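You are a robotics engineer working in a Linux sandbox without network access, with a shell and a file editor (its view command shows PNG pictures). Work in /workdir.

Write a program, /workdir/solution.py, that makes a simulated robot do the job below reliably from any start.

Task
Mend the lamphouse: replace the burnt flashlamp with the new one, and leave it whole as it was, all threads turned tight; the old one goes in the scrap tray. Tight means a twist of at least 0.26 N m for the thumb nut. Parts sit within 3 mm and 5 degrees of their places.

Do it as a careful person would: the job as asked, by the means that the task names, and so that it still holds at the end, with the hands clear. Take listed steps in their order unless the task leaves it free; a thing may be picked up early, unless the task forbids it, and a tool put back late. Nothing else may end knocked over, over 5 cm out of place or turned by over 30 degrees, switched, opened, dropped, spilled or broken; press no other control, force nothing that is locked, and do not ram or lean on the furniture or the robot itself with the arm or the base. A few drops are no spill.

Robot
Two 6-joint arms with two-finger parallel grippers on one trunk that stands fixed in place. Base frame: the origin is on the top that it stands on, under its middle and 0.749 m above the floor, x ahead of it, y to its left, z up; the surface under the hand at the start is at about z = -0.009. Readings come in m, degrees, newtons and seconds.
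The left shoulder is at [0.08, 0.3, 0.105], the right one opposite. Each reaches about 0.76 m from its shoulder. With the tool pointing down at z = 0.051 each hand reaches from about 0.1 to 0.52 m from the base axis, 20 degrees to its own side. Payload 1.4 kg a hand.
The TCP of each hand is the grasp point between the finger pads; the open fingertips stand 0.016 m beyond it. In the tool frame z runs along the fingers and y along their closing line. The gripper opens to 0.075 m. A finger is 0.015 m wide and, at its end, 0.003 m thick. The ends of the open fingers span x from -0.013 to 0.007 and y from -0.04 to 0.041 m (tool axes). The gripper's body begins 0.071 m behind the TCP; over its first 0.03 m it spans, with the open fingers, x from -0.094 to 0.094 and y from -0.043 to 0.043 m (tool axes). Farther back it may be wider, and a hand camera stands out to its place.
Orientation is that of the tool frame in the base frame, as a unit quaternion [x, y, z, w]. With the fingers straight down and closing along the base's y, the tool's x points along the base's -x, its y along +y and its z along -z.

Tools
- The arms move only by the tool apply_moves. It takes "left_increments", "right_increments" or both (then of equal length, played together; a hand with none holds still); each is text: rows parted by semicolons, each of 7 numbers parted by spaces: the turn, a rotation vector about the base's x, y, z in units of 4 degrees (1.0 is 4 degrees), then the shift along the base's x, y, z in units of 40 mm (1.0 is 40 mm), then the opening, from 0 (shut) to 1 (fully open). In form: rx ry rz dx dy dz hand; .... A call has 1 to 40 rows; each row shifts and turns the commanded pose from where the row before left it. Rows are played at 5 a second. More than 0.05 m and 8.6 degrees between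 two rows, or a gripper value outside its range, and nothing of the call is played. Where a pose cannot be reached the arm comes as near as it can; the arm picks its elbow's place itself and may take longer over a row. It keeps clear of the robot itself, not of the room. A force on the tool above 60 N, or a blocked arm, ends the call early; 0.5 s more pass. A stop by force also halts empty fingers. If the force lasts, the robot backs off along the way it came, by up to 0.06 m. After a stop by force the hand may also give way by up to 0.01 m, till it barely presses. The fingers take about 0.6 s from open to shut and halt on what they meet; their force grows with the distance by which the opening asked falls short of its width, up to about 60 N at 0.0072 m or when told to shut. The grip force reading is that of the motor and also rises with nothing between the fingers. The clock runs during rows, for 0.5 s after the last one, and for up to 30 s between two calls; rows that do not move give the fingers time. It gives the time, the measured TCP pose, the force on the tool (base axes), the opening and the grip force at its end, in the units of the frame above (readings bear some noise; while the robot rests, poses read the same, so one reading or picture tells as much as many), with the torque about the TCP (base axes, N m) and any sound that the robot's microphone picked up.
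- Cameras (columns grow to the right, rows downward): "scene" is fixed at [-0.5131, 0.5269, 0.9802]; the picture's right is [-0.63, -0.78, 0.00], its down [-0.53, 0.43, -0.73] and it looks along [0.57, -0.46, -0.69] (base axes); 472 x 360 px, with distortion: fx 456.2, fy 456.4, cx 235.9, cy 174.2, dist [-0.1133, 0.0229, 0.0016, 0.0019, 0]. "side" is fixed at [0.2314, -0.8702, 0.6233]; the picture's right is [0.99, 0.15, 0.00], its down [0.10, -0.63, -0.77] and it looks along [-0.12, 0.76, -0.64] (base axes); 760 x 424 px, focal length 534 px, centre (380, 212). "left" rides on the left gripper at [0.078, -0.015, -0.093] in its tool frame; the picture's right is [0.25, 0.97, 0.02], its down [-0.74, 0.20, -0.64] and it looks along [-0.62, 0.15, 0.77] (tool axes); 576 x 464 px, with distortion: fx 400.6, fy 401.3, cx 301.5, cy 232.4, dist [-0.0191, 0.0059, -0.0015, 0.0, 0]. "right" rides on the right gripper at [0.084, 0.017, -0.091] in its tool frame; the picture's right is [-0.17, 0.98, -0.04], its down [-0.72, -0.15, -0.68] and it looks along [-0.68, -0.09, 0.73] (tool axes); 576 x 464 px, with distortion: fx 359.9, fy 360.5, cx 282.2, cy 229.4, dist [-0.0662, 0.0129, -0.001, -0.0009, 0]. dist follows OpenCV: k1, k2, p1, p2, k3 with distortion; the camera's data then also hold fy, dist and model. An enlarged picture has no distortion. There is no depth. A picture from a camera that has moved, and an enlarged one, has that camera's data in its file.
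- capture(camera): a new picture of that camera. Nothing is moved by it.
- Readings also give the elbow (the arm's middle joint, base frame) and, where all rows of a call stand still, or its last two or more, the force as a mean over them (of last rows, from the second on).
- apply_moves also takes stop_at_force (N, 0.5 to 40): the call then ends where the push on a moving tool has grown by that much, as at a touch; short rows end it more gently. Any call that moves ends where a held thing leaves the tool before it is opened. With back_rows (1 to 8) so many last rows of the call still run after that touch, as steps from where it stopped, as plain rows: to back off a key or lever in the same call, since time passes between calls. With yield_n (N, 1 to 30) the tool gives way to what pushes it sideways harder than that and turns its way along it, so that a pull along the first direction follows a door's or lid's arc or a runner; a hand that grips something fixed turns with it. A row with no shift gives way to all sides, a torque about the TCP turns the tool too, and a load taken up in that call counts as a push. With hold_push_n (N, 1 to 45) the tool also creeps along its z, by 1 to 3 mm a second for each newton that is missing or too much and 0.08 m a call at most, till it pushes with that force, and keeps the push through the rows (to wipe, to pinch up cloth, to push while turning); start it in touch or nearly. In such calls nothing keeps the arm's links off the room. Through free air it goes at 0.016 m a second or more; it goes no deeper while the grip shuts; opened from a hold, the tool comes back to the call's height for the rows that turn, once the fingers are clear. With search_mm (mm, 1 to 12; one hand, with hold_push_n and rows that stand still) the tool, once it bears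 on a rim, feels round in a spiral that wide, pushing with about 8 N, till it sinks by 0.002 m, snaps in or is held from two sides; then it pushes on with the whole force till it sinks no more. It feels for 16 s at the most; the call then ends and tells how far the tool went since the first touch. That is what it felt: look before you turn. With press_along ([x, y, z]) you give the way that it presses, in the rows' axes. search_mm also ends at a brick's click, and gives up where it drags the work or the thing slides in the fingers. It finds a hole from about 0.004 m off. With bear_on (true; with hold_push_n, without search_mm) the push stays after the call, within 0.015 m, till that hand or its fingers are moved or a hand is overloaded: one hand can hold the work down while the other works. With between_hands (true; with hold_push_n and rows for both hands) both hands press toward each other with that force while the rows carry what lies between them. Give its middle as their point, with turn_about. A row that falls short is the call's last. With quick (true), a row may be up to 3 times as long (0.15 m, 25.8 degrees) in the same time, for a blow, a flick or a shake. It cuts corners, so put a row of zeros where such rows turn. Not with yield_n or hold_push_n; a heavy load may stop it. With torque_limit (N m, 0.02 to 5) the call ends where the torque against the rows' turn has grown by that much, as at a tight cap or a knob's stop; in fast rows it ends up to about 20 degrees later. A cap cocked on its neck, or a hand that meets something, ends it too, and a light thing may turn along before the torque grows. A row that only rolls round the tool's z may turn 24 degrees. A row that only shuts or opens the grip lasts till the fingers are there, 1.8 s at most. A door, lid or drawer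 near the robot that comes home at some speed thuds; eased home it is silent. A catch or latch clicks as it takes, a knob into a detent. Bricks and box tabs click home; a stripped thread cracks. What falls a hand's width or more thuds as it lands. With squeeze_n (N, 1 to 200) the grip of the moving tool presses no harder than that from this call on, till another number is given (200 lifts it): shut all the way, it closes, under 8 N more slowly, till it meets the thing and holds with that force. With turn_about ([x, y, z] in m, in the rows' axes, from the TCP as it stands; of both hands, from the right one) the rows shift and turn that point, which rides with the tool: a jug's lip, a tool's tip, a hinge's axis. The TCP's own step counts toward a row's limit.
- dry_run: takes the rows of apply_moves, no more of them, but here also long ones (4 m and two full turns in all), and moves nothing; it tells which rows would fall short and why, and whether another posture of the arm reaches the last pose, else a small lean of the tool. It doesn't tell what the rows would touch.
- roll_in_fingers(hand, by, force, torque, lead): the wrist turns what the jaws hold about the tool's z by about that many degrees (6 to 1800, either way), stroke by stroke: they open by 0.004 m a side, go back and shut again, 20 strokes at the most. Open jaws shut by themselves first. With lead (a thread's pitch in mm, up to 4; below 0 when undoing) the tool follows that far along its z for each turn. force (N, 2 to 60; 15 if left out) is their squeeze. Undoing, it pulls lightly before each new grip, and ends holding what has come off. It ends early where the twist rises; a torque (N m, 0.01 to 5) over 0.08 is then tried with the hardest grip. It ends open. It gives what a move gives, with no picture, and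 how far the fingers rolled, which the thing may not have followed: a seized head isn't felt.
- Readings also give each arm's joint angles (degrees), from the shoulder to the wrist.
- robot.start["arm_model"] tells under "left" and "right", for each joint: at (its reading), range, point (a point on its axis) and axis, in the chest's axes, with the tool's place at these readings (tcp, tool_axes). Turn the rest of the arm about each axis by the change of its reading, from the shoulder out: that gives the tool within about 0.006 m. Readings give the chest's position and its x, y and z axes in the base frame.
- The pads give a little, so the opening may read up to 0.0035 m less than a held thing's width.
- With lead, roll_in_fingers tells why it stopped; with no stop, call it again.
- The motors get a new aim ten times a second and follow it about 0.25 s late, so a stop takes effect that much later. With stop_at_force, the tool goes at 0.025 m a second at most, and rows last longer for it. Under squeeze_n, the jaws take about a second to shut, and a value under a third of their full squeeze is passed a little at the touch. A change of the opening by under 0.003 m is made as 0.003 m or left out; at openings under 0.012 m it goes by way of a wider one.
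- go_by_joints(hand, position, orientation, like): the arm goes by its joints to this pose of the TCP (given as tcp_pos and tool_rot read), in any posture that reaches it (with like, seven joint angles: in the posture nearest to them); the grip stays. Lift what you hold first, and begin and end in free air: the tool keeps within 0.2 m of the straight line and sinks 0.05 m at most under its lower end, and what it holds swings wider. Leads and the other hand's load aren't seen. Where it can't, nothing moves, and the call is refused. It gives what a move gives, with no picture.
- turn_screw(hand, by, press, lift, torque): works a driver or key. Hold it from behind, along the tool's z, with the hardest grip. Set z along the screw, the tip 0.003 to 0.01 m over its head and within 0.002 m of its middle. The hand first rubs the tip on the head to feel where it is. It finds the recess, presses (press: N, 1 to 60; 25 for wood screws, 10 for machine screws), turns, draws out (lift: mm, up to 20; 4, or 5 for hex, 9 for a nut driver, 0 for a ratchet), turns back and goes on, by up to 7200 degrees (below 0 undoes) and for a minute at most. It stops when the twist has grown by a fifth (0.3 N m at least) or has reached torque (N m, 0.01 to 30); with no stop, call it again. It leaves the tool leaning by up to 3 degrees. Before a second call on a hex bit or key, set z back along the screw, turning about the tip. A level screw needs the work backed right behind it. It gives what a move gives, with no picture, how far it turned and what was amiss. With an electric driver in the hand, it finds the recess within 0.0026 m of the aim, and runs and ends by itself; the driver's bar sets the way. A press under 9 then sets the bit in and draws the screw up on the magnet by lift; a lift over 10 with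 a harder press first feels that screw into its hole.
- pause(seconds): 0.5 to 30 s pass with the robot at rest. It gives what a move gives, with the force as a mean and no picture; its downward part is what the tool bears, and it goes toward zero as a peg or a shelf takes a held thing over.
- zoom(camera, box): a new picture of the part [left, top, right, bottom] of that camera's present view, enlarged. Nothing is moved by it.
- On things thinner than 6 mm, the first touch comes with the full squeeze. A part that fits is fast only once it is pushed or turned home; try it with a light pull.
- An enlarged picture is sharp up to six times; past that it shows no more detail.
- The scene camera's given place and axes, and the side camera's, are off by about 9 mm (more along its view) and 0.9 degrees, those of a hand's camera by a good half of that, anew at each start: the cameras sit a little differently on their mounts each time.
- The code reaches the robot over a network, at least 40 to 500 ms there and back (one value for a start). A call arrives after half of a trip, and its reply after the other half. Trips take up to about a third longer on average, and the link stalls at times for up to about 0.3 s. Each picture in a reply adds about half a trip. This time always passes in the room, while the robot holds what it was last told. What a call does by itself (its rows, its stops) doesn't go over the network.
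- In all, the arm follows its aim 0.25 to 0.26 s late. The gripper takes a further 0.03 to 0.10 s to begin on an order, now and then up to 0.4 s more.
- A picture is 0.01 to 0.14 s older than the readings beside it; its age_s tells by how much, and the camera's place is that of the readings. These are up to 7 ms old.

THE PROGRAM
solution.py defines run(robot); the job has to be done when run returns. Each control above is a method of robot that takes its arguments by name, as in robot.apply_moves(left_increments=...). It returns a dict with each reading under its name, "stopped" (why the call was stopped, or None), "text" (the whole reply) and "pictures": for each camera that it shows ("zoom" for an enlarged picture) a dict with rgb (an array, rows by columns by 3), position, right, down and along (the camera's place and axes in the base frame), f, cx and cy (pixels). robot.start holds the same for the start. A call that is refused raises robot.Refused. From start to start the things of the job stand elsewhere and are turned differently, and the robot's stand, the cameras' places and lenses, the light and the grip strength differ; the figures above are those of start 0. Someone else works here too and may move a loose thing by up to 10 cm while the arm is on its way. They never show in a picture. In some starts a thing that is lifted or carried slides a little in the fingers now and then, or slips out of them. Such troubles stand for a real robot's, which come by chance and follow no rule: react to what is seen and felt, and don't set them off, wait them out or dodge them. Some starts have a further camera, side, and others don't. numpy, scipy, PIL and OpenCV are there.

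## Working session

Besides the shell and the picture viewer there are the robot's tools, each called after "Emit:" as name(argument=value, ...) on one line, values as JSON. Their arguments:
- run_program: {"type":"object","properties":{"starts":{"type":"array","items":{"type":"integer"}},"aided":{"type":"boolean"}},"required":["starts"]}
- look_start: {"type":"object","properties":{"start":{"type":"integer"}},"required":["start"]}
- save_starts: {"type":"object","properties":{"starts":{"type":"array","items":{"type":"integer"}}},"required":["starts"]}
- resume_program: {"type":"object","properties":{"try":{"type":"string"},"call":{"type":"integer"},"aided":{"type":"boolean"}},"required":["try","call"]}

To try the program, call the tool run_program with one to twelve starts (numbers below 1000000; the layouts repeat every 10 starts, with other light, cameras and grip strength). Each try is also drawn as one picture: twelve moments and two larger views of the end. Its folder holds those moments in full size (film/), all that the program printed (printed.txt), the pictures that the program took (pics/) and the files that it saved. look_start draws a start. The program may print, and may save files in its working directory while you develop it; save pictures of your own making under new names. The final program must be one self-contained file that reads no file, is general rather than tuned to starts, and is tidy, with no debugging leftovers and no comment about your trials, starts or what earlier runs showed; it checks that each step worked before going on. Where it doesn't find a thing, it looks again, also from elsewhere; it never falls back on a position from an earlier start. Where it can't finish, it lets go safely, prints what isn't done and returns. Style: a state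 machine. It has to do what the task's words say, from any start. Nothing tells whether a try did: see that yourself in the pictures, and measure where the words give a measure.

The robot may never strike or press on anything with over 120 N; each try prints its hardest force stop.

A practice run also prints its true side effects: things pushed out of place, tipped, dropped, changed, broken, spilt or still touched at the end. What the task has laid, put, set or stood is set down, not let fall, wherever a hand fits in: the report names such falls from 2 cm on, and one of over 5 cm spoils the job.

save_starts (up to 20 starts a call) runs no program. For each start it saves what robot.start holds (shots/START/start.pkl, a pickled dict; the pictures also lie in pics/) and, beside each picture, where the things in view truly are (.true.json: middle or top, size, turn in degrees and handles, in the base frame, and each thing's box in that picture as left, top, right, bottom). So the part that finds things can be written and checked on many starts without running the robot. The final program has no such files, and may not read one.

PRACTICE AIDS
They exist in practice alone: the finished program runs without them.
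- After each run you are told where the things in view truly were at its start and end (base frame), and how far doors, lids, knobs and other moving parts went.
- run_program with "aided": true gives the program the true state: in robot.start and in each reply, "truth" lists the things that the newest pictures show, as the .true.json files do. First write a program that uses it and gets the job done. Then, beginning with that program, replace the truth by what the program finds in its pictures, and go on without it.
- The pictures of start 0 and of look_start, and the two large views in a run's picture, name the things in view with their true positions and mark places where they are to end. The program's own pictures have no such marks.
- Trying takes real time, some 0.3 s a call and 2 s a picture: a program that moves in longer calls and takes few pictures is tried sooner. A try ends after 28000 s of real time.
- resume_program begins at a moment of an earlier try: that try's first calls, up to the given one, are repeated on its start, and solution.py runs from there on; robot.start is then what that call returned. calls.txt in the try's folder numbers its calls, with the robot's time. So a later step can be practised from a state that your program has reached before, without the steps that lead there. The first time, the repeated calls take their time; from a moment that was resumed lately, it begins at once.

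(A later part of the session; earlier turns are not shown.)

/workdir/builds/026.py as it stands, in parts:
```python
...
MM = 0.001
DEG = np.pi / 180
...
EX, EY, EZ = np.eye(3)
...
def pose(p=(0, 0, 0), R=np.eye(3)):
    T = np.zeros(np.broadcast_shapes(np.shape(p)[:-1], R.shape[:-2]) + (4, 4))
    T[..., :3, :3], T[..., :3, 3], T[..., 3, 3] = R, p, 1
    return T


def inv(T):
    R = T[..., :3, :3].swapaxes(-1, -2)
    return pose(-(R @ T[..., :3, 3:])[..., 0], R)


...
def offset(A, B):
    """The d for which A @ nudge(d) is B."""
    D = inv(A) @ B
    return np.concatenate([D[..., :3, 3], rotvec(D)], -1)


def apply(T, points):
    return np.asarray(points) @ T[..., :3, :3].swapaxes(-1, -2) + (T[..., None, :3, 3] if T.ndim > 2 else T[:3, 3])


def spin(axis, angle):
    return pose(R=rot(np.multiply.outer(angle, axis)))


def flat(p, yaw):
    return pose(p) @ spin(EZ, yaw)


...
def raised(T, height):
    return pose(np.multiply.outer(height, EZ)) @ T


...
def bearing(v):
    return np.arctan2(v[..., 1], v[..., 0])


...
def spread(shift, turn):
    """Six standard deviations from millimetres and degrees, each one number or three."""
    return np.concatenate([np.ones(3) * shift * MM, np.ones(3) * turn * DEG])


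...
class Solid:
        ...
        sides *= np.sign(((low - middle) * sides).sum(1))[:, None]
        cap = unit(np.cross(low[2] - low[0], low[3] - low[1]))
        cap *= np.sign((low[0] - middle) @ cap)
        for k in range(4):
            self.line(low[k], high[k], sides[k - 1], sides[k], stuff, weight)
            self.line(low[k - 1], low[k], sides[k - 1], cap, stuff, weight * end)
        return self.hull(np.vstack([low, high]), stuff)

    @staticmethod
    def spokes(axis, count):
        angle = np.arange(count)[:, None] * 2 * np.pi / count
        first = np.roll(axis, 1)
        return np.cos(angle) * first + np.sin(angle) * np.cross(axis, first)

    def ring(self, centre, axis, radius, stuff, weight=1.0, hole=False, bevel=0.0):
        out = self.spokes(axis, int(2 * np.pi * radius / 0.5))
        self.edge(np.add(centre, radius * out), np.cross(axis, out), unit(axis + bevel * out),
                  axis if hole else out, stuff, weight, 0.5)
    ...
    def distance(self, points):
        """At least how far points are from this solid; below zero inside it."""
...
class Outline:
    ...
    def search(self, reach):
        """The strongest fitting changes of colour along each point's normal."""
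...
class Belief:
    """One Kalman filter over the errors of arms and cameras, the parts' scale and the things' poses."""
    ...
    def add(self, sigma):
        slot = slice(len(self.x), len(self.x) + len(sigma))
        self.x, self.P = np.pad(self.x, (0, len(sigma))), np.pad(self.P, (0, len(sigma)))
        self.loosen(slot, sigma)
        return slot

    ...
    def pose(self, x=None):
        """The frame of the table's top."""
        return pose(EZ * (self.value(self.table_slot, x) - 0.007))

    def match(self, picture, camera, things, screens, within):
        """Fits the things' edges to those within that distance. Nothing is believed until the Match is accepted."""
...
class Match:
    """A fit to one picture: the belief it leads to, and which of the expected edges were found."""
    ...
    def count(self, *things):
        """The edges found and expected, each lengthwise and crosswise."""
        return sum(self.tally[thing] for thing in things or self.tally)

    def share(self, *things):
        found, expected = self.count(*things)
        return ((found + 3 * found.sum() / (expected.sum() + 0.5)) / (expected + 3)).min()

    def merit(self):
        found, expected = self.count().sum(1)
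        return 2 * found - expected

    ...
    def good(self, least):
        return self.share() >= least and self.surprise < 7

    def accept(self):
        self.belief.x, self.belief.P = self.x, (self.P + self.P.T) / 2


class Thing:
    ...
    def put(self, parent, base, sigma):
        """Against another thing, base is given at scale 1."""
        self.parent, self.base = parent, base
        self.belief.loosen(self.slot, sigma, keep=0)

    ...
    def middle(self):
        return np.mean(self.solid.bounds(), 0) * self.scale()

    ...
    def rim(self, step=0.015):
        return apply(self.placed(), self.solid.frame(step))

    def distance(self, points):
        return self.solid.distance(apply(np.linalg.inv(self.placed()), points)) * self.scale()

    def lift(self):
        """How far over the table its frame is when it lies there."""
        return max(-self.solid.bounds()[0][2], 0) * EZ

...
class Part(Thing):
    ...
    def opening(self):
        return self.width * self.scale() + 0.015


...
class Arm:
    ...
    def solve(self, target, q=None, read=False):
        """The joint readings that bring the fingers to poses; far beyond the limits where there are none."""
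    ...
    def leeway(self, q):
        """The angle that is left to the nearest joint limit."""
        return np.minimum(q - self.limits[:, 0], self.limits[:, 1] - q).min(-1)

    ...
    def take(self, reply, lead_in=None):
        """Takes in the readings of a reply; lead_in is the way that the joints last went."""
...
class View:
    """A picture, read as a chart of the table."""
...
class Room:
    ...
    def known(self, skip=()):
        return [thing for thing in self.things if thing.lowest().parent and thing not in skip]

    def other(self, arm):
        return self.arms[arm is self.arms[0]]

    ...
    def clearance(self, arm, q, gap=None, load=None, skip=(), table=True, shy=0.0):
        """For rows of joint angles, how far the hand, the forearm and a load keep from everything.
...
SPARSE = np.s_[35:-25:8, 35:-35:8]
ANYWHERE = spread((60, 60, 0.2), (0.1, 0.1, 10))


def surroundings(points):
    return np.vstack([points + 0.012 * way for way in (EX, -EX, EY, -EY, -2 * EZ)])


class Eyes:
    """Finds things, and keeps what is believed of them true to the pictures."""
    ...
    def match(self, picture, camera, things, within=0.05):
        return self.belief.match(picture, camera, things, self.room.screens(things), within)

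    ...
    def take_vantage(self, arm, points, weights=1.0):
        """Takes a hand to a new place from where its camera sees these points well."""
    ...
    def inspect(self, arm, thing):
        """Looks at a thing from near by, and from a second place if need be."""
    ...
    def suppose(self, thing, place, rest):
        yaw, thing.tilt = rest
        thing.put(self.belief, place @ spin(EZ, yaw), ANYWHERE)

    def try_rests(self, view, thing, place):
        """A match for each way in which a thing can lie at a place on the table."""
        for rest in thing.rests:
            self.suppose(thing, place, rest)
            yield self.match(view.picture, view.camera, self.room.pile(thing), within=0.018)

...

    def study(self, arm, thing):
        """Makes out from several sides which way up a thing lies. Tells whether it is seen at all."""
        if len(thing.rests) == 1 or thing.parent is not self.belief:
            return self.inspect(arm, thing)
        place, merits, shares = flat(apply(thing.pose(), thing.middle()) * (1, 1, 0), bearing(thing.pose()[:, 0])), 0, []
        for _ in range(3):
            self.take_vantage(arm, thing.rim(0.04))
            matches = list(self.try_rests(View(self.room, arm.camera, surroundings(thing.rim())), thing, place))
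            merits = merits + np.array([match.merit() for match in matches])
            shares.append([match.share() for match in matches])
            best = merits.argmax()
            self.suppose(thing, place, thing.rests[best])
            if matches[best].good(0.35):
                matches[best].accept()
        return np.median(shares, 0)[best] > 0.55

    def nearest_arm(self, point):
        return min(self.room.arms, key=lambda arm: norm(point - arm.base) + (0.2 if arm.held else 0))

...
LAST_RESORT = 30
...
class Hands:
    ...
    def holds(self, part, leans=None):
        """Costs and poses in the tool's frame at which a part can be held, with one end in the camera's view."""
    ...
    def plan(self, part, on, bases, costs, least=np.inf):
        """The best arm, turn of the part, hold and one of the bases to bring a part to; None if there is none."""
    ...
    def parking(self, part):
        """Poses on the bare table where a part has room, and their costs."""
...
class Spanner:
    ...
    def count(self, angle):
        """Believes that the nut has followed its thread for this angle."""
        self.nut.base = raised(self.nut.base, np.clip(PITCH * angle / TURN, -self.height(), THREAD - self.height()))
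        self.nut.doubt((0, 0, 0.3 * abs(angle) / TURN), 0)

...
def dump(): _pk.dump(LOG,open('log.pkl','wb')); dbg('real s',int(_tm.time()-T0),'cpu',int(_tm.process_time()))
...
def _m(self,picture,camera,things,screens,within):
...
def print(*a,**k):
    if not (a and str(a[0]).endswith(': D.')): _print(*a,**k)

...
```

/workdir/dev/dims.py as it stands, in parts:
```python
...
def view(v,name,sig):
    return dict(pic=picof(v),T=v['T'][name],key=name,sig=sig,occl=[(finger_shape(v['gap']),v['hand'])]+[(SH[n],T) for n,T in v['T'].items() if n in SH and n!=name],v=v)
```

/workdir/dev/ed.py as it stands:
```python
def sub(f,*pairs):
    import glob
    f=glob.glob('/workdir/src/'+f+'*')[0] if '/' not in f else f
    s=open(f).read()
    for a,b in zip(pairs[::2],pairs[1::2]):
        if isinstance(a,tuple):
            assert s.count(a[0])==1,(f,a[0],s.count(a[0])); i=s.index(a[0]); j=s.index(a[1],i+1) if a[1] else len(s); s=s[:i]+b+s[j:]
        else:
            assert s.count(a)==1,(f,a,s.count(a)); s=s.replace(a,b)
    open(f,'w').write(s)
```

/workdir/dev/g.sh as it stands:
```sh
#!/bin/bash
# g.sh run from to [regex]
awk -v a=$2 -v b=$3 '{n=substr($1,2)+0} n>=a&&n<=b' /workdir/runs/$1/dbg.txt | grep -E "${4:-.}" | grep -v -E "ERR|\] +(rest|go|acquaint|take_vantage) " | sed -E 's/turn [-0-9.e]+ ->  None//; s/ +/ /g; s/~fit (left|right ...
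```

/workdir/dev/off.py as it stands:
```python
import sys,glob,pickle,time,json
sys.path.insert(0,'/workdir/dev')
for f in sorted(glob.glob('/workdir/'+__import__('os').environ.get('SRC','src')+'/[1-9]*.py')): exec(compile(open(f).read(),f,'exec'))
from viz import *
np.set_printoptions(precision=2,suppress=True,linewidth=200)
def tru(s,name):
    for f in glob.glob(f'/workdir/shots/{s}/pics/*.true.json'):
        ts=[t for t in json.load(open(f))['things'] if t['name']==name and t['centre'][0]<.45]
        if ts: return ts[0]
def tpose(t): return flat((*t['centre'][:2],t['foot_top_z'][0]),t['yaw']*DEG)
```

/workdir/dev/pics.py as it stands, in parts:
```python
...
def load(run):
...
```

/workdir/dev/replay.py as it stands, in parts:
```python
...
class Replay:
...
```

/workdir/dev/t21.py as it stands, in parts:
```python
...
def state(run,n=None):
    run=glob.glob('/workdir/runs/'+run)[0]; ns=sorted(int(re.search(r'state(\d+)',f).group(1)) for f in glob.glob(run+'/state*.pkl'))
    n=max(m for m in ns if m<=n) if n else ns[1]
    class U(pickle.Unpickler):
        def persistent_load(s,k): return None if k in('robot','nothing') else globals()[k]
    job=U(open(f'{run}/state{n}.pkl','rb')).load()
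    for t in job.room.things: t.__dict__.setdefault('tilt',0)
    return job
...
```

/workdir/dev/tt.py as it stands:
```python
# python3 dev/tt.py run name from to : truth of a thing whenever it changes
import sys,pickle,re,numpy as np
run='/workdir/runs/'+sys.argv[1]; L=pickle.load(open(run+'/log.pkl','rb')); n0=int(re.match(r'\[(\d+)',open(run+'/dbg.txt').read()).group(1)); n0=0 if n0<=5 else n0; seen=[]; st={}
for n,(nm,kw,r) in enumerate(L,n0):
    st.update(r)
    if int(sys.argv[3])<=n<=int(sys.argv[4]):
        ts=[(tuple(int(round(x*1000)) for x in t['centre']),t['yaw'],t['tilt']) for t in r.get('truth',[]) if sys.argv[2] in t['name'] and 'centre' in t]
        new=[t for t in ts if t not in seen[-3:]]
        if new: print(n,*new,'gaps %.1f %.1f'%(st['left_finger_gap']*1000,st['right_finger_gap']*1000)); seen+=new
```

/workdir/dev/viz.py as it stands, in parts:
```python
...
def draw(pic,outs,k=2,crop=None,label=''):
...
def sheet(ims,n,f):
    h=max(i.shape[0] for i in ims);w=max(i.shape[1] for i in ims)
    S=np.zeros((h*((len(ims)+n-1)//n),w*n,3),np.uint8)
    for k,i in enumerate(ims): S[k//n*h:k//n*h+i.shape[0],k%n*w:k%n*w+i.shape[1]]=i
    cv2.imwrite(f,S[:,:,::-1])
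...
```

```bash
cd /workdir && cp -r src src_v2 && python3 - <<'E'
exec(open('/workdir/dev/ed.py').read())
sub('70','ANYWHERE = spread((60, 60, 0.2), (0.1, 0.1, 10))\n','ANYWHERE = spread((60, 60, 0.2), (0.1, 0.1, 10))\nPROPPED = spread((60, 60, 8), (8, 6, 10))\n',
('    def study(self, arm, thing):','    def nearest_arm'),'''    def close_view(self, arm, part):
        self.take_vantage(arm, part.rim(0.04))
        return View(self.room, arm.camera, surroundings(part.rim()))

    def lying(self, arm, part, place):
        """Makes out from several sides which way up a part lies on the table. Tells whether it is seen to."""
        merits, shares = 0, []
        for _ in range(3):
            matches = list(self.try_rests(self.close_view(arm, part), part, place))
            merits = merits + np.array([match.merit() for match in matches])
            shares.append([match.share() for match in matches])
            best = merits.argmax()
            self.suppose(part, place, part.rests[best])
            if matches[best].good(0.35):
                matches[best].accept()
        return np.median(shares, 0)[best] > 0.55

    def propped(self, arm, part, place):
        """Makes out how a part lies with one end up on something. Tells whether several views agree on it."""
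        view, found, part.tilt = self.close_view(arm, part), [], 0
        for T in place @ spin(EY, np.arange(-24, 25, 8) * DEG):
            part.put(self.belief, raised(T, -apply(T, part.solid.corners)[:, 2].min()), PROPPED)
            found.append((self.match(view.picture, arm.camera, [part], within=0.025), part.base))
        match, part.base = max(found, key=lambda each: each[0].merit())
        if match.good(0.55):
            match.accept()
        return match.good(0.55) and self.inspect(arm, part) and self.inspect(arm, part)

    def study(self, arm, thing):
        """Makes out how a thing lies where it is supposed. Tells whether it is seen there."""
        if not isinstance(thing, Part) or thing.parent is not self.belief:
            return self.inspect(arm, thing)
        place = flat(apply(thing.pose(), thing.middle()) * (1, 1, 0) + thing.lift(), bearing(thing.pose()[:, 0]))
        lying = self.lying(arm, thing, place) if len(thing.rests) > 1 else self.inspect(arm, thing)
        if thing in self.room.nuts or self.room.elbow_room(thing) > (-0.001 if lying else 0.02):
            return lying
        return self.propped(arm, thing, place)

''')
sub('60','''    @staticmethod
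    def blind_spots(arm):''','''    def elbow_room(self, part):
        """How far a part keeps from all other things."""
        return min(other.distance(part.rim(0.002)).min() for other in self.known([part]))

    @staticmethod
    def blind_spots(arm):''')
E
cat > dev/t26.py <<'E'
# collects the state at the entry of each study of a run (old build), for offline tests of propped()
from replay import *
import io,zlib
def collect(runname,last):
    run,L,files,n0=load(runname); G={'__name__':'solution'}; got=[]
    exec(compile(open('/workdir/builds/026.py').read(),'build','exec'),G)
    old=G['Eyes'].study
    def study(self,arm,thing):
        f=io.BytesIO(); G['_P'](f).dump((G['JOB'][0],arm,thing)); n=G['NCALL'][0]
        r=old(self,arm,thing); g=io.BytesIO(); G['_P'](g).dump((G['JOB'][0],arm,thing))
        got.append((n,G['NCALL'][0],bool(r),zlib.compress(f.getvalue(),1),zlib.compress(g.getvalue(),1))); return r
    G['Eyes'].study=study
    st=max(n for n in (int(re.search(r'state(\d+)',f).group(1)) for f in glob.glob(run+'/state*.pkl')) if n<last[0])
    rb=G['Rec'](Replay(L,files,n0,st,last[1]+1)); G['NCALL'][0]=st; job=G['JOB'][0]=G['load_state'](rb,open(f'{run}/state{st}.pkl','rb').read())
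    G['DROP_STATES'].add(99)
    try: job.run()
    except Done: pass
    except AssertionError as e: print('diverged',e)
    return got
A={}
for s,last in {51:(420,430),52:(490,566),55:(285,295),57:(310,320),58:(470,515),60:(335,345),62:(330,356),56:(405,440),63:(460,470)}.items():
    A[s]=collect(f'026_start{s}',last); print(s,[(a,b,r) for a,b,r,_,_ in A[s]],flush=True)
pickle.dump(A,open('/workdir/cases/lean.pkl','wb'))
E
cd dev && time python3 t26.py
```

```text
diverged (418, 'apply_moves', 'dry_run')
51 []
52 [(485, 498, False), (503, 515, False), (529, 544, False), (554, 566, False)]
55 [(284, 293, False)]
57 [(308, 317, False)]
58 [(466, 479, False), (484, 496, False), (501, 513, False)]
60 [(333, 343, True)]
62 [(325, 338, False), (343, 355, True)]
56 [(403, 412, False), (417, 425, False), (430, 438, False)]
63 [(456, 468, False)]
real	0m45.404s
user	1m15.082s
sys	0m0.604s
```

```bash
cd /workdir/dev && cat > t27.py <<'E'
from off import *
from pics import load
import io,zlib,os
A=pickle.load(open('/workdir/cases/lean.pkl','rb'))
class Rb:
    def next(s,arm):
        while True:
            s.n+=1; nm,kw,r=s.L[s.n]
            if arm.side+'_tcp_pos' in r and nm!='dry_run': arm.take(r)
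            if r.get('pictures') and kw.get('camera')==arm.side: return
    def capture(s,camera,**k):
        d=dict(list(s.L[s.n][2]['pictures'].values())[0],rgb=cv2.imread(s.files[s.n])[:,:,::-1]); return {'pictures':{camera:d,'zoom':d}}
    zoom=capture
rb=Rb()
class U(pickle.Unpickler):
    def persistent_load(s,k): return rb if k=='robot' else None if k=='nothing' else globals()[k]
Eyes.take_vantage=lambda s,arm,*a:rb.next(arm); Eyes.glance=lambda *a:None
ims=[]; _acc=Match.accept; _m=Belief.match
def m(self,p,*a,**k): r=_m(self,p,*a,**k); r.p=p; return r
def acc(self): _acc(self); ims.append(draw(self.p,self.lines,432/self.p.size[0],label=f'{rb.n} {self.share():.2f}')); print('%.2f'%self.share(),end=' ')
Belief.match=m; Match.accept=acc
def truth(name,n):
    ts=[t for _,_,r in rb.L[:n] for t in r.get('truth',[]) if t['name']==name]; return ts[-1] if ts else None
if __name__=='__main__':
  out={}
  for s,cs in A.items():
    if len(sys.argv)>1 and str(s) not in sys.argv[1:]: continue
    _,rb.L,rb.files,_=load(f'026_start{s}')
    for a,b,r,before,after in cs:
        job,arm,part=U(io.BytesIO(zlib.decompress(after))).load(); print(s,a,r,'room %.1f |'%(job.room.elbow_room(part)/MM),end=' ')
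        job,arm,part=U(io.BytesIO(zlib.decompress(before))).load(); rb.n=a
        place=flat(apply(part.pose(),part.middle())*(1,1,0)+part.lift(),bearing(part.pose()[:,0]))
        ok=job.eyes.propped(arm,part,place); t=truth(part.name,b); T=part.pose()
        print('->',ok,'pitch %.1f roll %.1f'%(np.arcsin(T[2,0])/DEG,np.arcsin(T[2,1])/DEG),'room %.1f'%(job.room.elbow_room(part)/MM),t and (t['tilt'],np.round((apply(T,part.middle())-t['centre'])/MM)))
        if ok: out[s]=job,part
  if os.path.exists('/workdir/view/m.png'): os.remove('/workdir/view/m.png')
  sheet(ims[:12],3,'/workdir/view/m.png')
  for s,(job,part) in out.items():
    t0=time.time(); h=job.hands; p=h.plan(part,h.belief,*h.parking(part),LAST_RESORT); print(s,'plan',p and (p[0].side,offset(spin(EX,np.pi),p[2])/spread(1,1)),'%.1fs'%(time.time()-t0))
E
python3 t27.py
```

```text
52 485 False room 0.0 | 0.60 0.74 0.95 -> True pitch 10.4 roll -1.6 room -1.6 (11, array([-2., -6.,  1.]))
52 503 False room -2.0 | 0.63 0.88 0.60 -> True pitch 10.3 roll -0.6 room -1.5 (11, array([-1., -6.,  1.]))
52 529 False room 0.7 | 0.92 0.90 0.90 -> True pitch 10.3 roll 0.3 room -1.4 (11, array([-2., -8.,  3.]))
52 554 False room 88.3 | -> False pitch 16.0 roll 0.0 room 91.0 (11, array([ 64., -65.,   8.]))
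55 284 False room -11.5 | 0.90 0.85 0.82 -> True pitch 19.7 roll 0.5 room -0.3 (20, array([-8.,  1., -2.]))
57 308 False room -17.6 | -> False pitch 0.0 roll 0.0 room -17.3 (38, array([ 14.,  74., -12.]))
58 466 False room -5.9 | 0.91 0.93 0.87 -> True pitch -5.1 roll 1.3 room 0.4 (5, array([-9.,  7.,  2.]))
58 484 False room 0.3 | 0.95 0.67 0.86 -> True pitch -5.2 roll 1.1 room -0.1 (5, array([-8.,  6.,  2.]))
58 501 False room -16.0 | -> False pitch 16.0 roll 0.0 room -6.3 (5, array([-63.,  62.,  15.]))
60 333 True room -2.1 | 0.82 0.65 0.61 -> True pitch 26.3 roll -5.1 room -1.9 (128, array([ -2., -11., -12.]))
62 325 False room -3.3 | 0.70 -> False pitch 0.6 roll 20.0 room 2.2 (0, array([ 7., -2., -7.]))
62 343 True room 2.8 | 0.92 0.99 0.65 -> True pitch 0.5 roll 0.1 room 2.9 (0, array([-0., -3.,  0.]))
56 403 False room -0.2 | -> False pitch 0.0 roll 0.0 room -0.2 (13, array([   8., -216.,  -17.]))
56 417 False room -0.0 | -> False pitch 24.0 roll 0.0 room 4.8 (13, array([  17., -141.,    7.]))
56 430 False room 1.9 | -> False pitch 16.0 roll 0.0 room 6.2 (13, array([  54., -254.,   -1.]))
63 456 False room 14.4 | -> False pitch 8.0 roll 0.0 room 13.4 (0, array([ 5., -0., 12.]))
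52 plan ('right', array([-13.8 ,   0.  , -24.52,   0.  ,   8.  ,   0.  ])) 0.1s
55 plan None 0.1s
58 plan ('left', array([-11.15,   0.  , -25.15,   0.  ,   0.  ,   0.  ])) 0.2s
60 plan None 0.1s
62 plan None 0.1s
```

```bash
cd /workdir/dev && python3 t27.py 60 55 63 62 >/dev/null; python3 tt.py 026_start60 burnt 320 380 | head; W=150 bash g.sh 026_start63 455 468 | head -40
```

```text
320 ((198, -145, 40), -71.0, 9) gaps 75.1 25.4
324 ((197, -145, 40), -71.0, 13) gaps 75.1 9.2
325 ((197, -145, 44), -71.0, 13) gaps 75.1 9.2
326 ((197, -145, 51), -71.0, 13) gaps 75.1 9.2
328 ((273, -245, 13), -103.0, 128) gaps 75.1 25.4
366 ((269, -240, 13), -103.0, 135) gaps 75.1 9.2
371 ((266, -370, 54), 102.0, 135) gaps 75.1 9.2
374 ((271, -371, 18), 101.0, 136) gaps 75.1 9.2
376 ((269, -373, 11), 101.0, 135) gaps 75.1 9.2
377 ((272, -375, 10), 101.0, 136) gaps 75.1 9.2
[456] ~ 0.99 z=0.4 d=4.5mm/0.6 | hood=0.99/37
[456] ~ 0.50 z=1.3 d=11.9mm/0.9 | hood=0.50/47
[456] ~ 0.59 z=1.1 d=5.8mm/0.5 | hood=0.59/36
[456] ~ 0.65 z=0.4 d=4.5mm/0.5 | hood=0.65/45
[456] spot reflector_hood -> (array([256.1, 172.9, -1.3]), 80)
[460] ~ 0.36 z=1.4 d=0.6mm/0.2 | hood=0.36/46
[460] ~ 0.08 z=0.6 d=3.5mm/0.5 | hood=0.08/40
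[460] ~ 0.29 z=0.7 d=5.3mm/0.2 | hood=0.29/54
[460] ~ 0.25 z=0.8 d=0.8mm/0.2 | hood=0.25/41
[464] ~ 0.45 z=1.4 d=1.2mm/0.3 | hood=0.45/40
[464] ~ 0.32 z=1.1 d=3.6mm/0.4 | hood=0.32/35
[464] ~ 0.47 z=0.8 d=1.8mm/0.4 | hood=0.47/32
[464] ~ 0.34 z=0.6 d=8.8mm/0.4 | hood=0.34/38
[468] ~ 0.93 z=1.1 d=1.0mm/0.1 | hood=0.93/49
[468] ~ 0.46 z=2.3 d=2.3mm/0.2 | hood=0.46/51
[468] ~ 0.51 z=0.9 d=5.3mm/0.1 | hood=0.51/49
[468] ~ 0.64 z=0.9 d=1.0mm/0.1 | hood=0.64/49
[468] study L reflector_hood -> False tilt 0 at [257. 172. 14.] TRUE tilt 0 d [6. 1. 3.]
```

View /workdir/view/m.png

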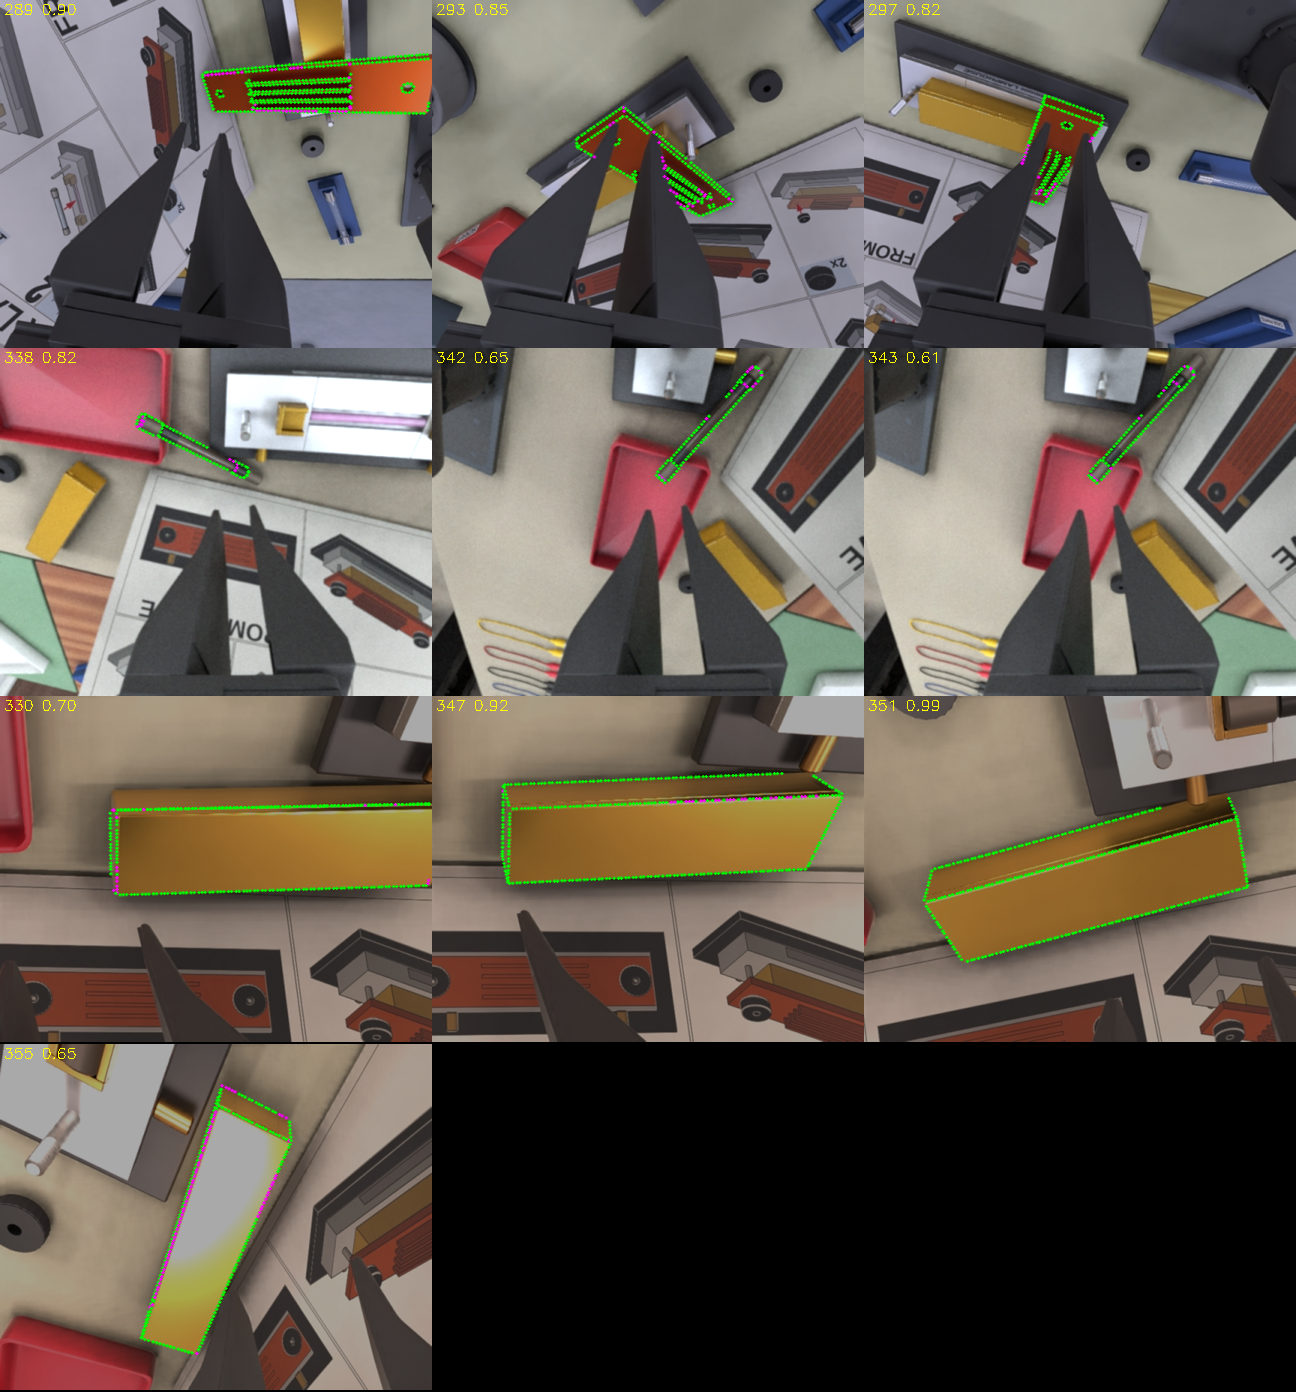

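```bash
cd /workdir/dev && cat > t28.py <<'E'
from t27 import *
_,rb.L,rb.files,_=load('026_start63'); a,b,r,before,after=A[63][0]
job,arm,part=U(io.BytesIO(zlib.decompress(before))).load(); rb.n=a
place=flat(apply(part.pose(),part.middle())*(1,1,0)+part.lift(),bearing(part.pose()[:,0]))
out=[]
for _ in range(3):
    v=job.eyes.close_view(arm,part); ms=list(job.eyes.try_rests(v,part,place)); job.eyes.suppose(part,place,part.rests[0])
    out.append(draw(v.picture,ms[0].lines,432/v.picture.size[0],label='%.2f'%ms[0].share())); print(ms[0].count())
os.remove('/workdir/view/m.png'); sheet(out,3,'/workdir/view/m.png')
for s,k in ((62,1),(55,0)):
    _,rb.L,rb.files,_=load(f'026_start{s}'); a,b,r,before,after=A[s][k]
    job,arm,part=U(io.BytesIO(zlib.decompress(before))).load(); rb.n=a
    place=flat(apply(part.pose(),part.middle())*(1,1,0)+part.lift(),bearing(part.pose()[:,0])); job.eyes.propped(arm,part,place); h=job.hands; print()
    for arm in job.room.arms:
        for ahead in (-.07,-.05,-.025,0,.025,.05,.07):
            row=[]
            for c,hold in zip(*h.holds(part)):
                hold=hold@pose(ahead*EX)
                tools=part.pose()@part.turns@inv(hold); q=arm.solve(np.stack([tools,raised(tools,.03)])); ok=arm.leeway(q).min(0)>1.5*DEG
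                cl=job.room.clearance(arm,q,part.opening(),np.zeros((0,3)),[part,job.room.other(arm)],False,.018).min(0)
                row+=['%4.0f'%(c/MM) if o else '   .' for c,o in zip(cl,ok)]
            print(s,arm.side[0],'%3d'%(ahead/MM),''.join(row))
E
python3 t28.py
```

```text
[[ 8.25 14.02]
 [24.26 21.38]]
[[10.74 13.01]
 [24.91 15.2 ]]
[[21.59 26.01]
 [21.71 26.92]]
0.92 0.99 0.65 
62 l -70    .  -9   .  -7   .  -8   .   .   .  -8   .   .   .  -7   .   .   .  -7
62 l -50    .  -7   .  -7   .  -7   .   .   .  -7   .   .   .  -7   .   .   .  -7
62 l -25    .  -5   .   .   .  -5   .   .   .  -5   .   .   .  -5   .   .   .  -5
62 l   0    .  -4   .   .   .  -4   .   .   .  -4   .   .   .  -3   .   .   .  -3
62 l  25    .   .   .   .   .  -5   .   .   .  -5   .   .   .  -5   .   .   .  -5
62 l  50    .   .   .   .   .   .   .   .   .  -6   .   .   .  -6   .   .   .  -6
62 l  70    .   .   .   .   .   .   .   .   .  -8   .   .   .  -7   .   .   .  -7
62 r -70  -10   .  -9   . -10   .  -9   .  -9   . -11 -14  -9   . -18 -22  -9   .
62 r -50   -9   .  -8   .  -8   .  -7  -8  -8   . -11 -16  -8   . -17 -23  -8   .
62 r -25   -7   .  -7  -5  -7   .  -6 -10  -7   . -13 -17  -7   . -15 -25  -7   .
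62 r   0   -6  -4  -5  -4  -6   .  -5 -11  -6   . -13 -18  -5   . -16 -26  -5   .
62 r  25   -5  -6  -4  -5  -4  -5  -3 -12  -4   . -13 -20  -4   . -18 -27  -4   .
62 r  50   -5  -7  -5  -7  -4  -7  -5 -14  -4  -6 -13 -14  -4   . -20 -20  -4   .
62 r  70   -6  -8  -7  -8  -6  -8  -7 -10  -6  -8 -13 -15  -6   . -22 -16  -6   .
0.90 0.85 0.82 
55 l -70   23   .  25   .  28   .   .   .  35   .   .   .  36   .   .   .  36   .
55 l -50   18   .  15   .  23   .   .   .  28   .   .   .  29   .   .   .  29   .
55 l -25    2   .   1   .   5   .   .   .   7   .   .   .  10   .   .   .  11   .
55 l   0   -3   .  -7   .  -3   .   .   .  -3   .   .   .  -3   .   .   .  -3   .
55 l  25   -8   . -33   .   1   .   .   .   2   .   .   .   2   .   .  -0   2   .
55 l  50  -33   . -58   . -19   .   .   .  -4   .   .  -5  12   .   .  -5  18   .
55 l  70  -52   . -78   . -39   .   .  11 -24   .   .  12  -8   .   .  13   8   .
55 r -70    .   .   .   .   .   .   .   .   .   .   . -33   .   .   . -12   .   .
55 r -50    .   .   .   .   .   .   .   .   .   .   . -13   .   .   .  -0   .   .
55 r -25    .   .   .   .   .   .   .   .   .   .   .  11   .   .   .   8   .   .
55 r   0    .   .   .   .   .   .   .   .   .   .   .  11   .   .   .   5   .   .
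55 r  25    .   .   .   .   .   .   .   .   .   .   .   1   .   .   .  -0   .   .
55 r  50    .   .   .   .   .   .   .   .   .   .   .   .   .   .   .  -5   .   .
55 r  70    .   .   .   .   .   .   .   .   .   .   .   .   .   .   .   .   .   .
```

View /workdir/view/m.png

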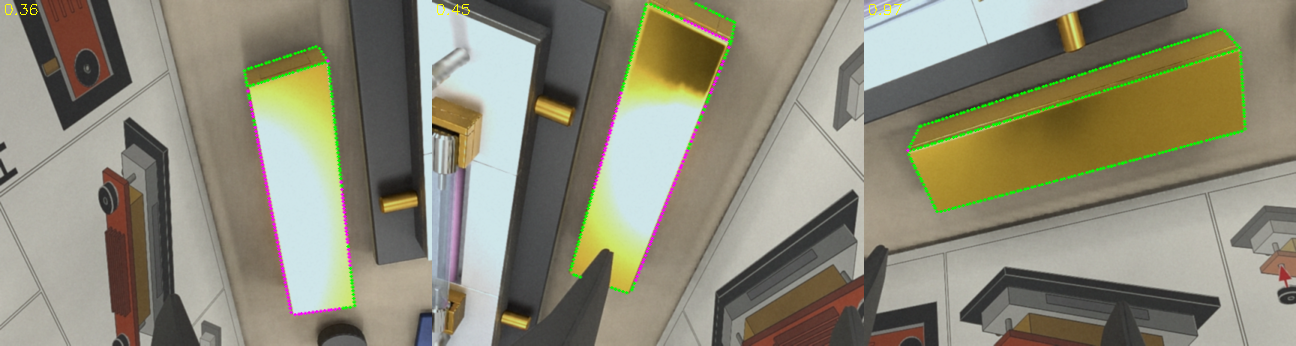

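```bash
cd /workdir && sed -n 1,173p src/30_vision.py; grep -n "def hood_shape" -A14 src/25_shapes.py
```

```text
# ----------------------------------------------------------------------------- pictures

def looks_like(rgb, stuff):
    """From 0 to 1, how well colours suit a stuff."""
    r, g, b = np.moveaxis(rgb + 2.0, -1, 0)
    if stuff == ORANGE:
        return ramp(b / r, 0.55, 0.35) * ramp(g / r, 0.75, 0.6) * ramp((g - b) / r, 0.05, 0.13)
    if stuff == GOLD:
        return ramp(b / r, 0.68, 0.48) * ramp(g / r, 0.52, 0.64)
    if stuff == BLUE:
        return ramp(r / b, 0.78, 0.58)
    if stuff == RED:
        return ramp(g / r, 0.68, 0.52) * ramp(b / r, 0.75, 0.6) * ramp((g - b) / r, 0.19, 0.11)
    if stuff in (DARK, HAND):
        most, least = np.maximum(np.maximum(r, g), b), np.minimum(np.minimum(r, g), b)
        return ramp(most, 170, 120) * ramp((least + 8) / (most + 8), 0.42, 0.62)
    return np.ones_like(r)


class Picture:
    """A picture with its lens, and the place that the robot gives for its camera."""

    def __init__(self, data, gain=None):
        rgb = np.asarray(data["rgb"], np.float32)
        if gain is None:
            level = np.percentile(rgb, 75, axis=(0, 1))
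            gain = 170 / np.clip(level, 0.94 * level.mean(), 1.06 * level.mean())
        self.gain = np.float32(gain)
        self.rgb = cv2.GaussianBlur(rgb * self.gain, (0, 0), 0.7)
        self.size = np.array(self.rgb.shape[1::-1])
        self.focal = np.array([data["f"], data.get("fy", data["f"])], float)
        self.centre = np.array([data["cx"], data["cy"]], float) - 0.5
        self.dist = np.array(data.get("dist", np.zeros(5)), float)
        axes = np.array([data["right"], data["down"], data["along"]], float).T
        self.given = pose(data["position"], Rotation.from_matrix(axes).as_matrix())

    def project(self, points):
        """Pixels of points in the camera's frame."""
        points = np.asarray(points, float)
        x, y = np.moveaxis(np.clip(points[..., :2] / np.maximum(points[..., 2:], 1e-4), -1.6, 1.6), -1, 0)
        k1, k2, p1, p2, k3 = self.dist
        rr = x * x + y * y
        grow = 1 + rr * (k1 + rr * (k2 + rr * k3))
        bent = np.stack([x * grow + 2 * p1 * x * y + p2 * (rr + 2 * x * x),
                         y * grow + p1 * (rr + 2 * y * y) + 2 * p2 * x * y], -1)
        return bent * self.focal + self.centre

    def rays(self, pixels):
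        """Unit rays in the camera's frame."""
        plain = (np.reshape(pixels, (-1, 1, 2)) - self.centre) / self.focal
        straight = cv2.undistortPoints(plain, np.eye(3), self.dist)[:, 0]
        return unit(np.column_stack([straight, np.ones(len(straight))]))

    def shows(self, pixels, margin=3):
        return ((pixels > margin) & (pixels < self.size - 1 - margin)).all(-1)

    def colours(self, pixels):
        return cv2.remap(self.rgb, pixels.astype(np.float32), None, cv2.INTER_LINEAR,
                         borderMode=cv2.BORDER_REPLICATE)


def first_hit(placed, rays):
    """Depth and stuff along rays, among pairs of a solid and its map into the camera's frame."""
    nearest, met = np.full(len(rays), np.inf), np.full(len(rays), ROOM)
    for solid, T in placed:
        back = np.linalg.inv(T)
        depth, stuff = solid.hit(back[:3, 3], rays @ back[:3, :3].T)
        met = np.where(depth < nearest, stuff, met)
        nearest = np.minimum(depth, nearest)
    return nearest, met


class Outline:
    """The edge points of one solid that should show in a picture, and the picture's edges near them."""

    STEP = 5.0
    CHOICES = 5

    def __init__(self, picture, solid, T, placed):
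        eye = np.linalg.inv(T)[:3, 3]
        rows = solid.edges_from(eye)
        to_eye = unit(eye - rows[:, :3])
        facing = np.stack([(to_eye * rows[:, 6:9]).sum(1), (to_eye * rows[:, 9:12]).sum(1)], 1)
        points = apply(T, rows[:, :3])
        pixels = picture.project(points)
        run = picture.project(points + rows[:, 3:6] @ T[:3, :3].T * rows[:, 14:15]) - pixels
        keep = (facing.max(1) > 0) & (points[:, 2] > 0.02) & picture.shows(pixels)
        way = np.cumsum(norm(run) * keep) // self.STEP
        keep &= np.diff(way, prepend=0) > 0
        rows, points, pixels, run, facing = rows[keep], points[keep], pixels[keep], run[keep], facing[keep]
        self.count = len(rows)
        if not self.count:
            return
        normal = unit(run[:, ::-1] * (1, -1))
        outward = picture.project(points + (rows[:, 6:9] + rows[:, 9:12]) @ T[:3, :3].T * 1e-4) - pixels
        normal *= np.where((normal * outward).sum(1) < 0, -1, 1)[:, None]
        depth, behind = first_hit(placed, picture.rays(pixels + normal))
        distance = norm(points)
        stuff = rows[:, 12].astype(int)
        keep = depth > distance * (1 - 2.5 / picture.focal[0]) - 0.5 * MM
        keep &= ~(np.isin(stuff, (DARK, HAND)) & (behind == HAND))
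        behind = np.where(facing.min(1) > 0, stuff, behind)
        keep &= (stuff != RED) | (behind != RED)
        self.count = int(keep.sum())
        if not self.count:
            return
        self.picture, self.local, self.points = picture, rows[keep, :3], points[keep]
        self.pixels, self.normal, self.stuff, self.edge = pixels[keep], normal[keep], stuff[keep], rows[keep, 15]
        self.behind, self.lengthwise = behind[keep], np.abs(rows[keep, 3]) > 0.7
        _, edge, members = np.unique(self.edge, return_inverse=True, return_counts=True)
        self.weight = rows[keep, 13] * np.where(self.behind == self.stuff, 0.4, 1.0) / (1 + members[edge] / 15)
        self.stuff[(facing[keep].max(1) < 0.35) & np.isin(self.stuff, (GOLD, ORANGE, BLUE, RED))] = PLAIN
        self.blur = np.hypot(0.7, 0.15 * MM * picture.focal[0] / np.median(distance))

    def search(self, reach):
        """The strongest fitting changes of colour along each point's normal."""
        reach = int(np.ceil(reach))
        steps = np.arange(-reach - 3, reach + 4)[None, :, None]
        line = self.pixels[:, None] + steps * self.normal[:, None]
        tangent = self.normal[:, None, ::-1] * (1, -1)
        rgb = np.mean([self.picture.colours(line + k * tangent) for k in (-2, -1, 0, 1, 2)], 0)
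        slope = norm(rgb[:, 3:-1] - rgb[:, 1:-3])
        inner, outer = rgb[:, :-4], rgb[:, 4:]
        strength = slope / (slope + 4 + 0.04 * (inner + outer).mean(2))
        for stuff in np.unique(self.stuff):
            own = self.stuff == stuff
            strength[own] *= 0.05 + 0.95 * looks_like(inner[own], stuff)
        for stuff in (ORANGE, BLUE, DARK):
            beyond = self.behind == stuff
            strength[beyond] *= 0.3 + 0.7 * looks_like(outer[beyond], stuff)
        for stuff in (ORANGE, BLUE, GOLD, RED):
            ends = (self.stuff == stuff) & (self.behind != stuff)
            strength[ends] *= 1 - 0.7 * looks_like(outer[ends], stuff)
        dark = np.isin(self.stuff, (DARK, HAND)) & (self.behind == ROOM)
        strength[dark] *= np.where(outer[dark].sum(2) > inner[dark].sum(2), 1, 0.15)
        before, here, after = slope[:, :-2], slope[:, 1:-1], slope[:, 2:]
        strength = strength[:, 1:-1] * ((here > before) & (here >= after)) * ramp(here, 2, 6)
        place = np.arange(-reach, reach + 1) + 0.5 * (after - before) / np.maximum(2 * here - before - after, 1e-6)
        best = np.argsort(-strength, 1)[:, :self.CHOICES]
        self.strength = np.take_along_axis(strength, best, 1)
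        self.place = np.clip(np.take_along_axis(place, best, 1), -reach - 1, reach + 1)

    def slopes(self, changes):
        """How the points move along their normals with each change (3 x 4 x n) of the solid's map."""
        lens = np.stack([((self.picture.project(self.points + 1e-5 * axis) - self.pixels) * self.normal).sum(1)
                         for axis in np.eye(3)], 1) / 1e-5
        local = np.column_stack([self.local, np.ones(self.count)])
        return (lens[:, :, None] * local[:, None]).reshape(-1, 12) @ changes.reshape(12, -1)

    def support(self):
        """From 0 to 1 for each point, whether an edge lies where it is expected."""
        self.search(3 * self.blur)
        return ramp((self.strength * np.exp(-0.5 * (self.place / self.blur) ** 2)).max(1), 0.1, 0.3)


def align(slopes, place, strength, weight, prior_mean, starts, widths):
    """Finds the step that puts most points on edges; its prior is the unit normal law.

    Returns the step, and the trust that each point earns."""
    steps = np.array(starts, float)
    eye = np.eye(slopes.shape[1])
    for width in widths:
        miss = place - (steps @ slopes.T)[:, :, None]
        pull = strength * np.exp(-0.5 * np.minimum((miss / width) ** 2, 60))
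        total = pull.sum(2) + 1e-12
        target = (pull * place).sum(2) / total
        trust = weight * total / (total + 0.08)
        weighted = slopes.T * (trust / width ** 2)[:, None]
        steps = np.linalg.solve(weighted @ slopes + eye, weighted @ target[:, :, None] + prior_mean[:, None])[:, :, 0]
    best = np.argmax((weight * np.log(pull.max(2) + 0.08)).sum(1) - 0.5 * ((steps - prior_mean) ** 2).sum(1))
    return steps[best], trust[best]


49:def hood_shape():
50-    hood = Solid().box((-71, 71), (-16.85, 16.85), (0, 27.8), GOLD, foot=0.3)
51-    for side in (-1, 1):
52-        hood.line((-65, side * 10.7, 0), (65, side * 10.7, 0), -EZ, -EZ, PLAIN)
53-        hood.line((side * 65, -10.7, 0), (side * 65, 10.7, 0), -EZ, -EZ, PLAIN)
54-    return hood
55-
56-
57-def plate_shape():
58-    plate = Solid().box((-100, 100), (-21.9, 21.9), (0.3, 8), ORANGE, foot=0.7)
59-    for y in (-13.5, -4.5, 4.5, 13.5):
60-        plate.box((-45, 45), (y - 1.35, y + 1.35), (8, 18), ORANGE, 0.4)
61-    for x in (-85, 85):
62-        plate.ring((x, 0, 8), EZ, 3.9, PLAIN, hole=True)
63-    return plate
```

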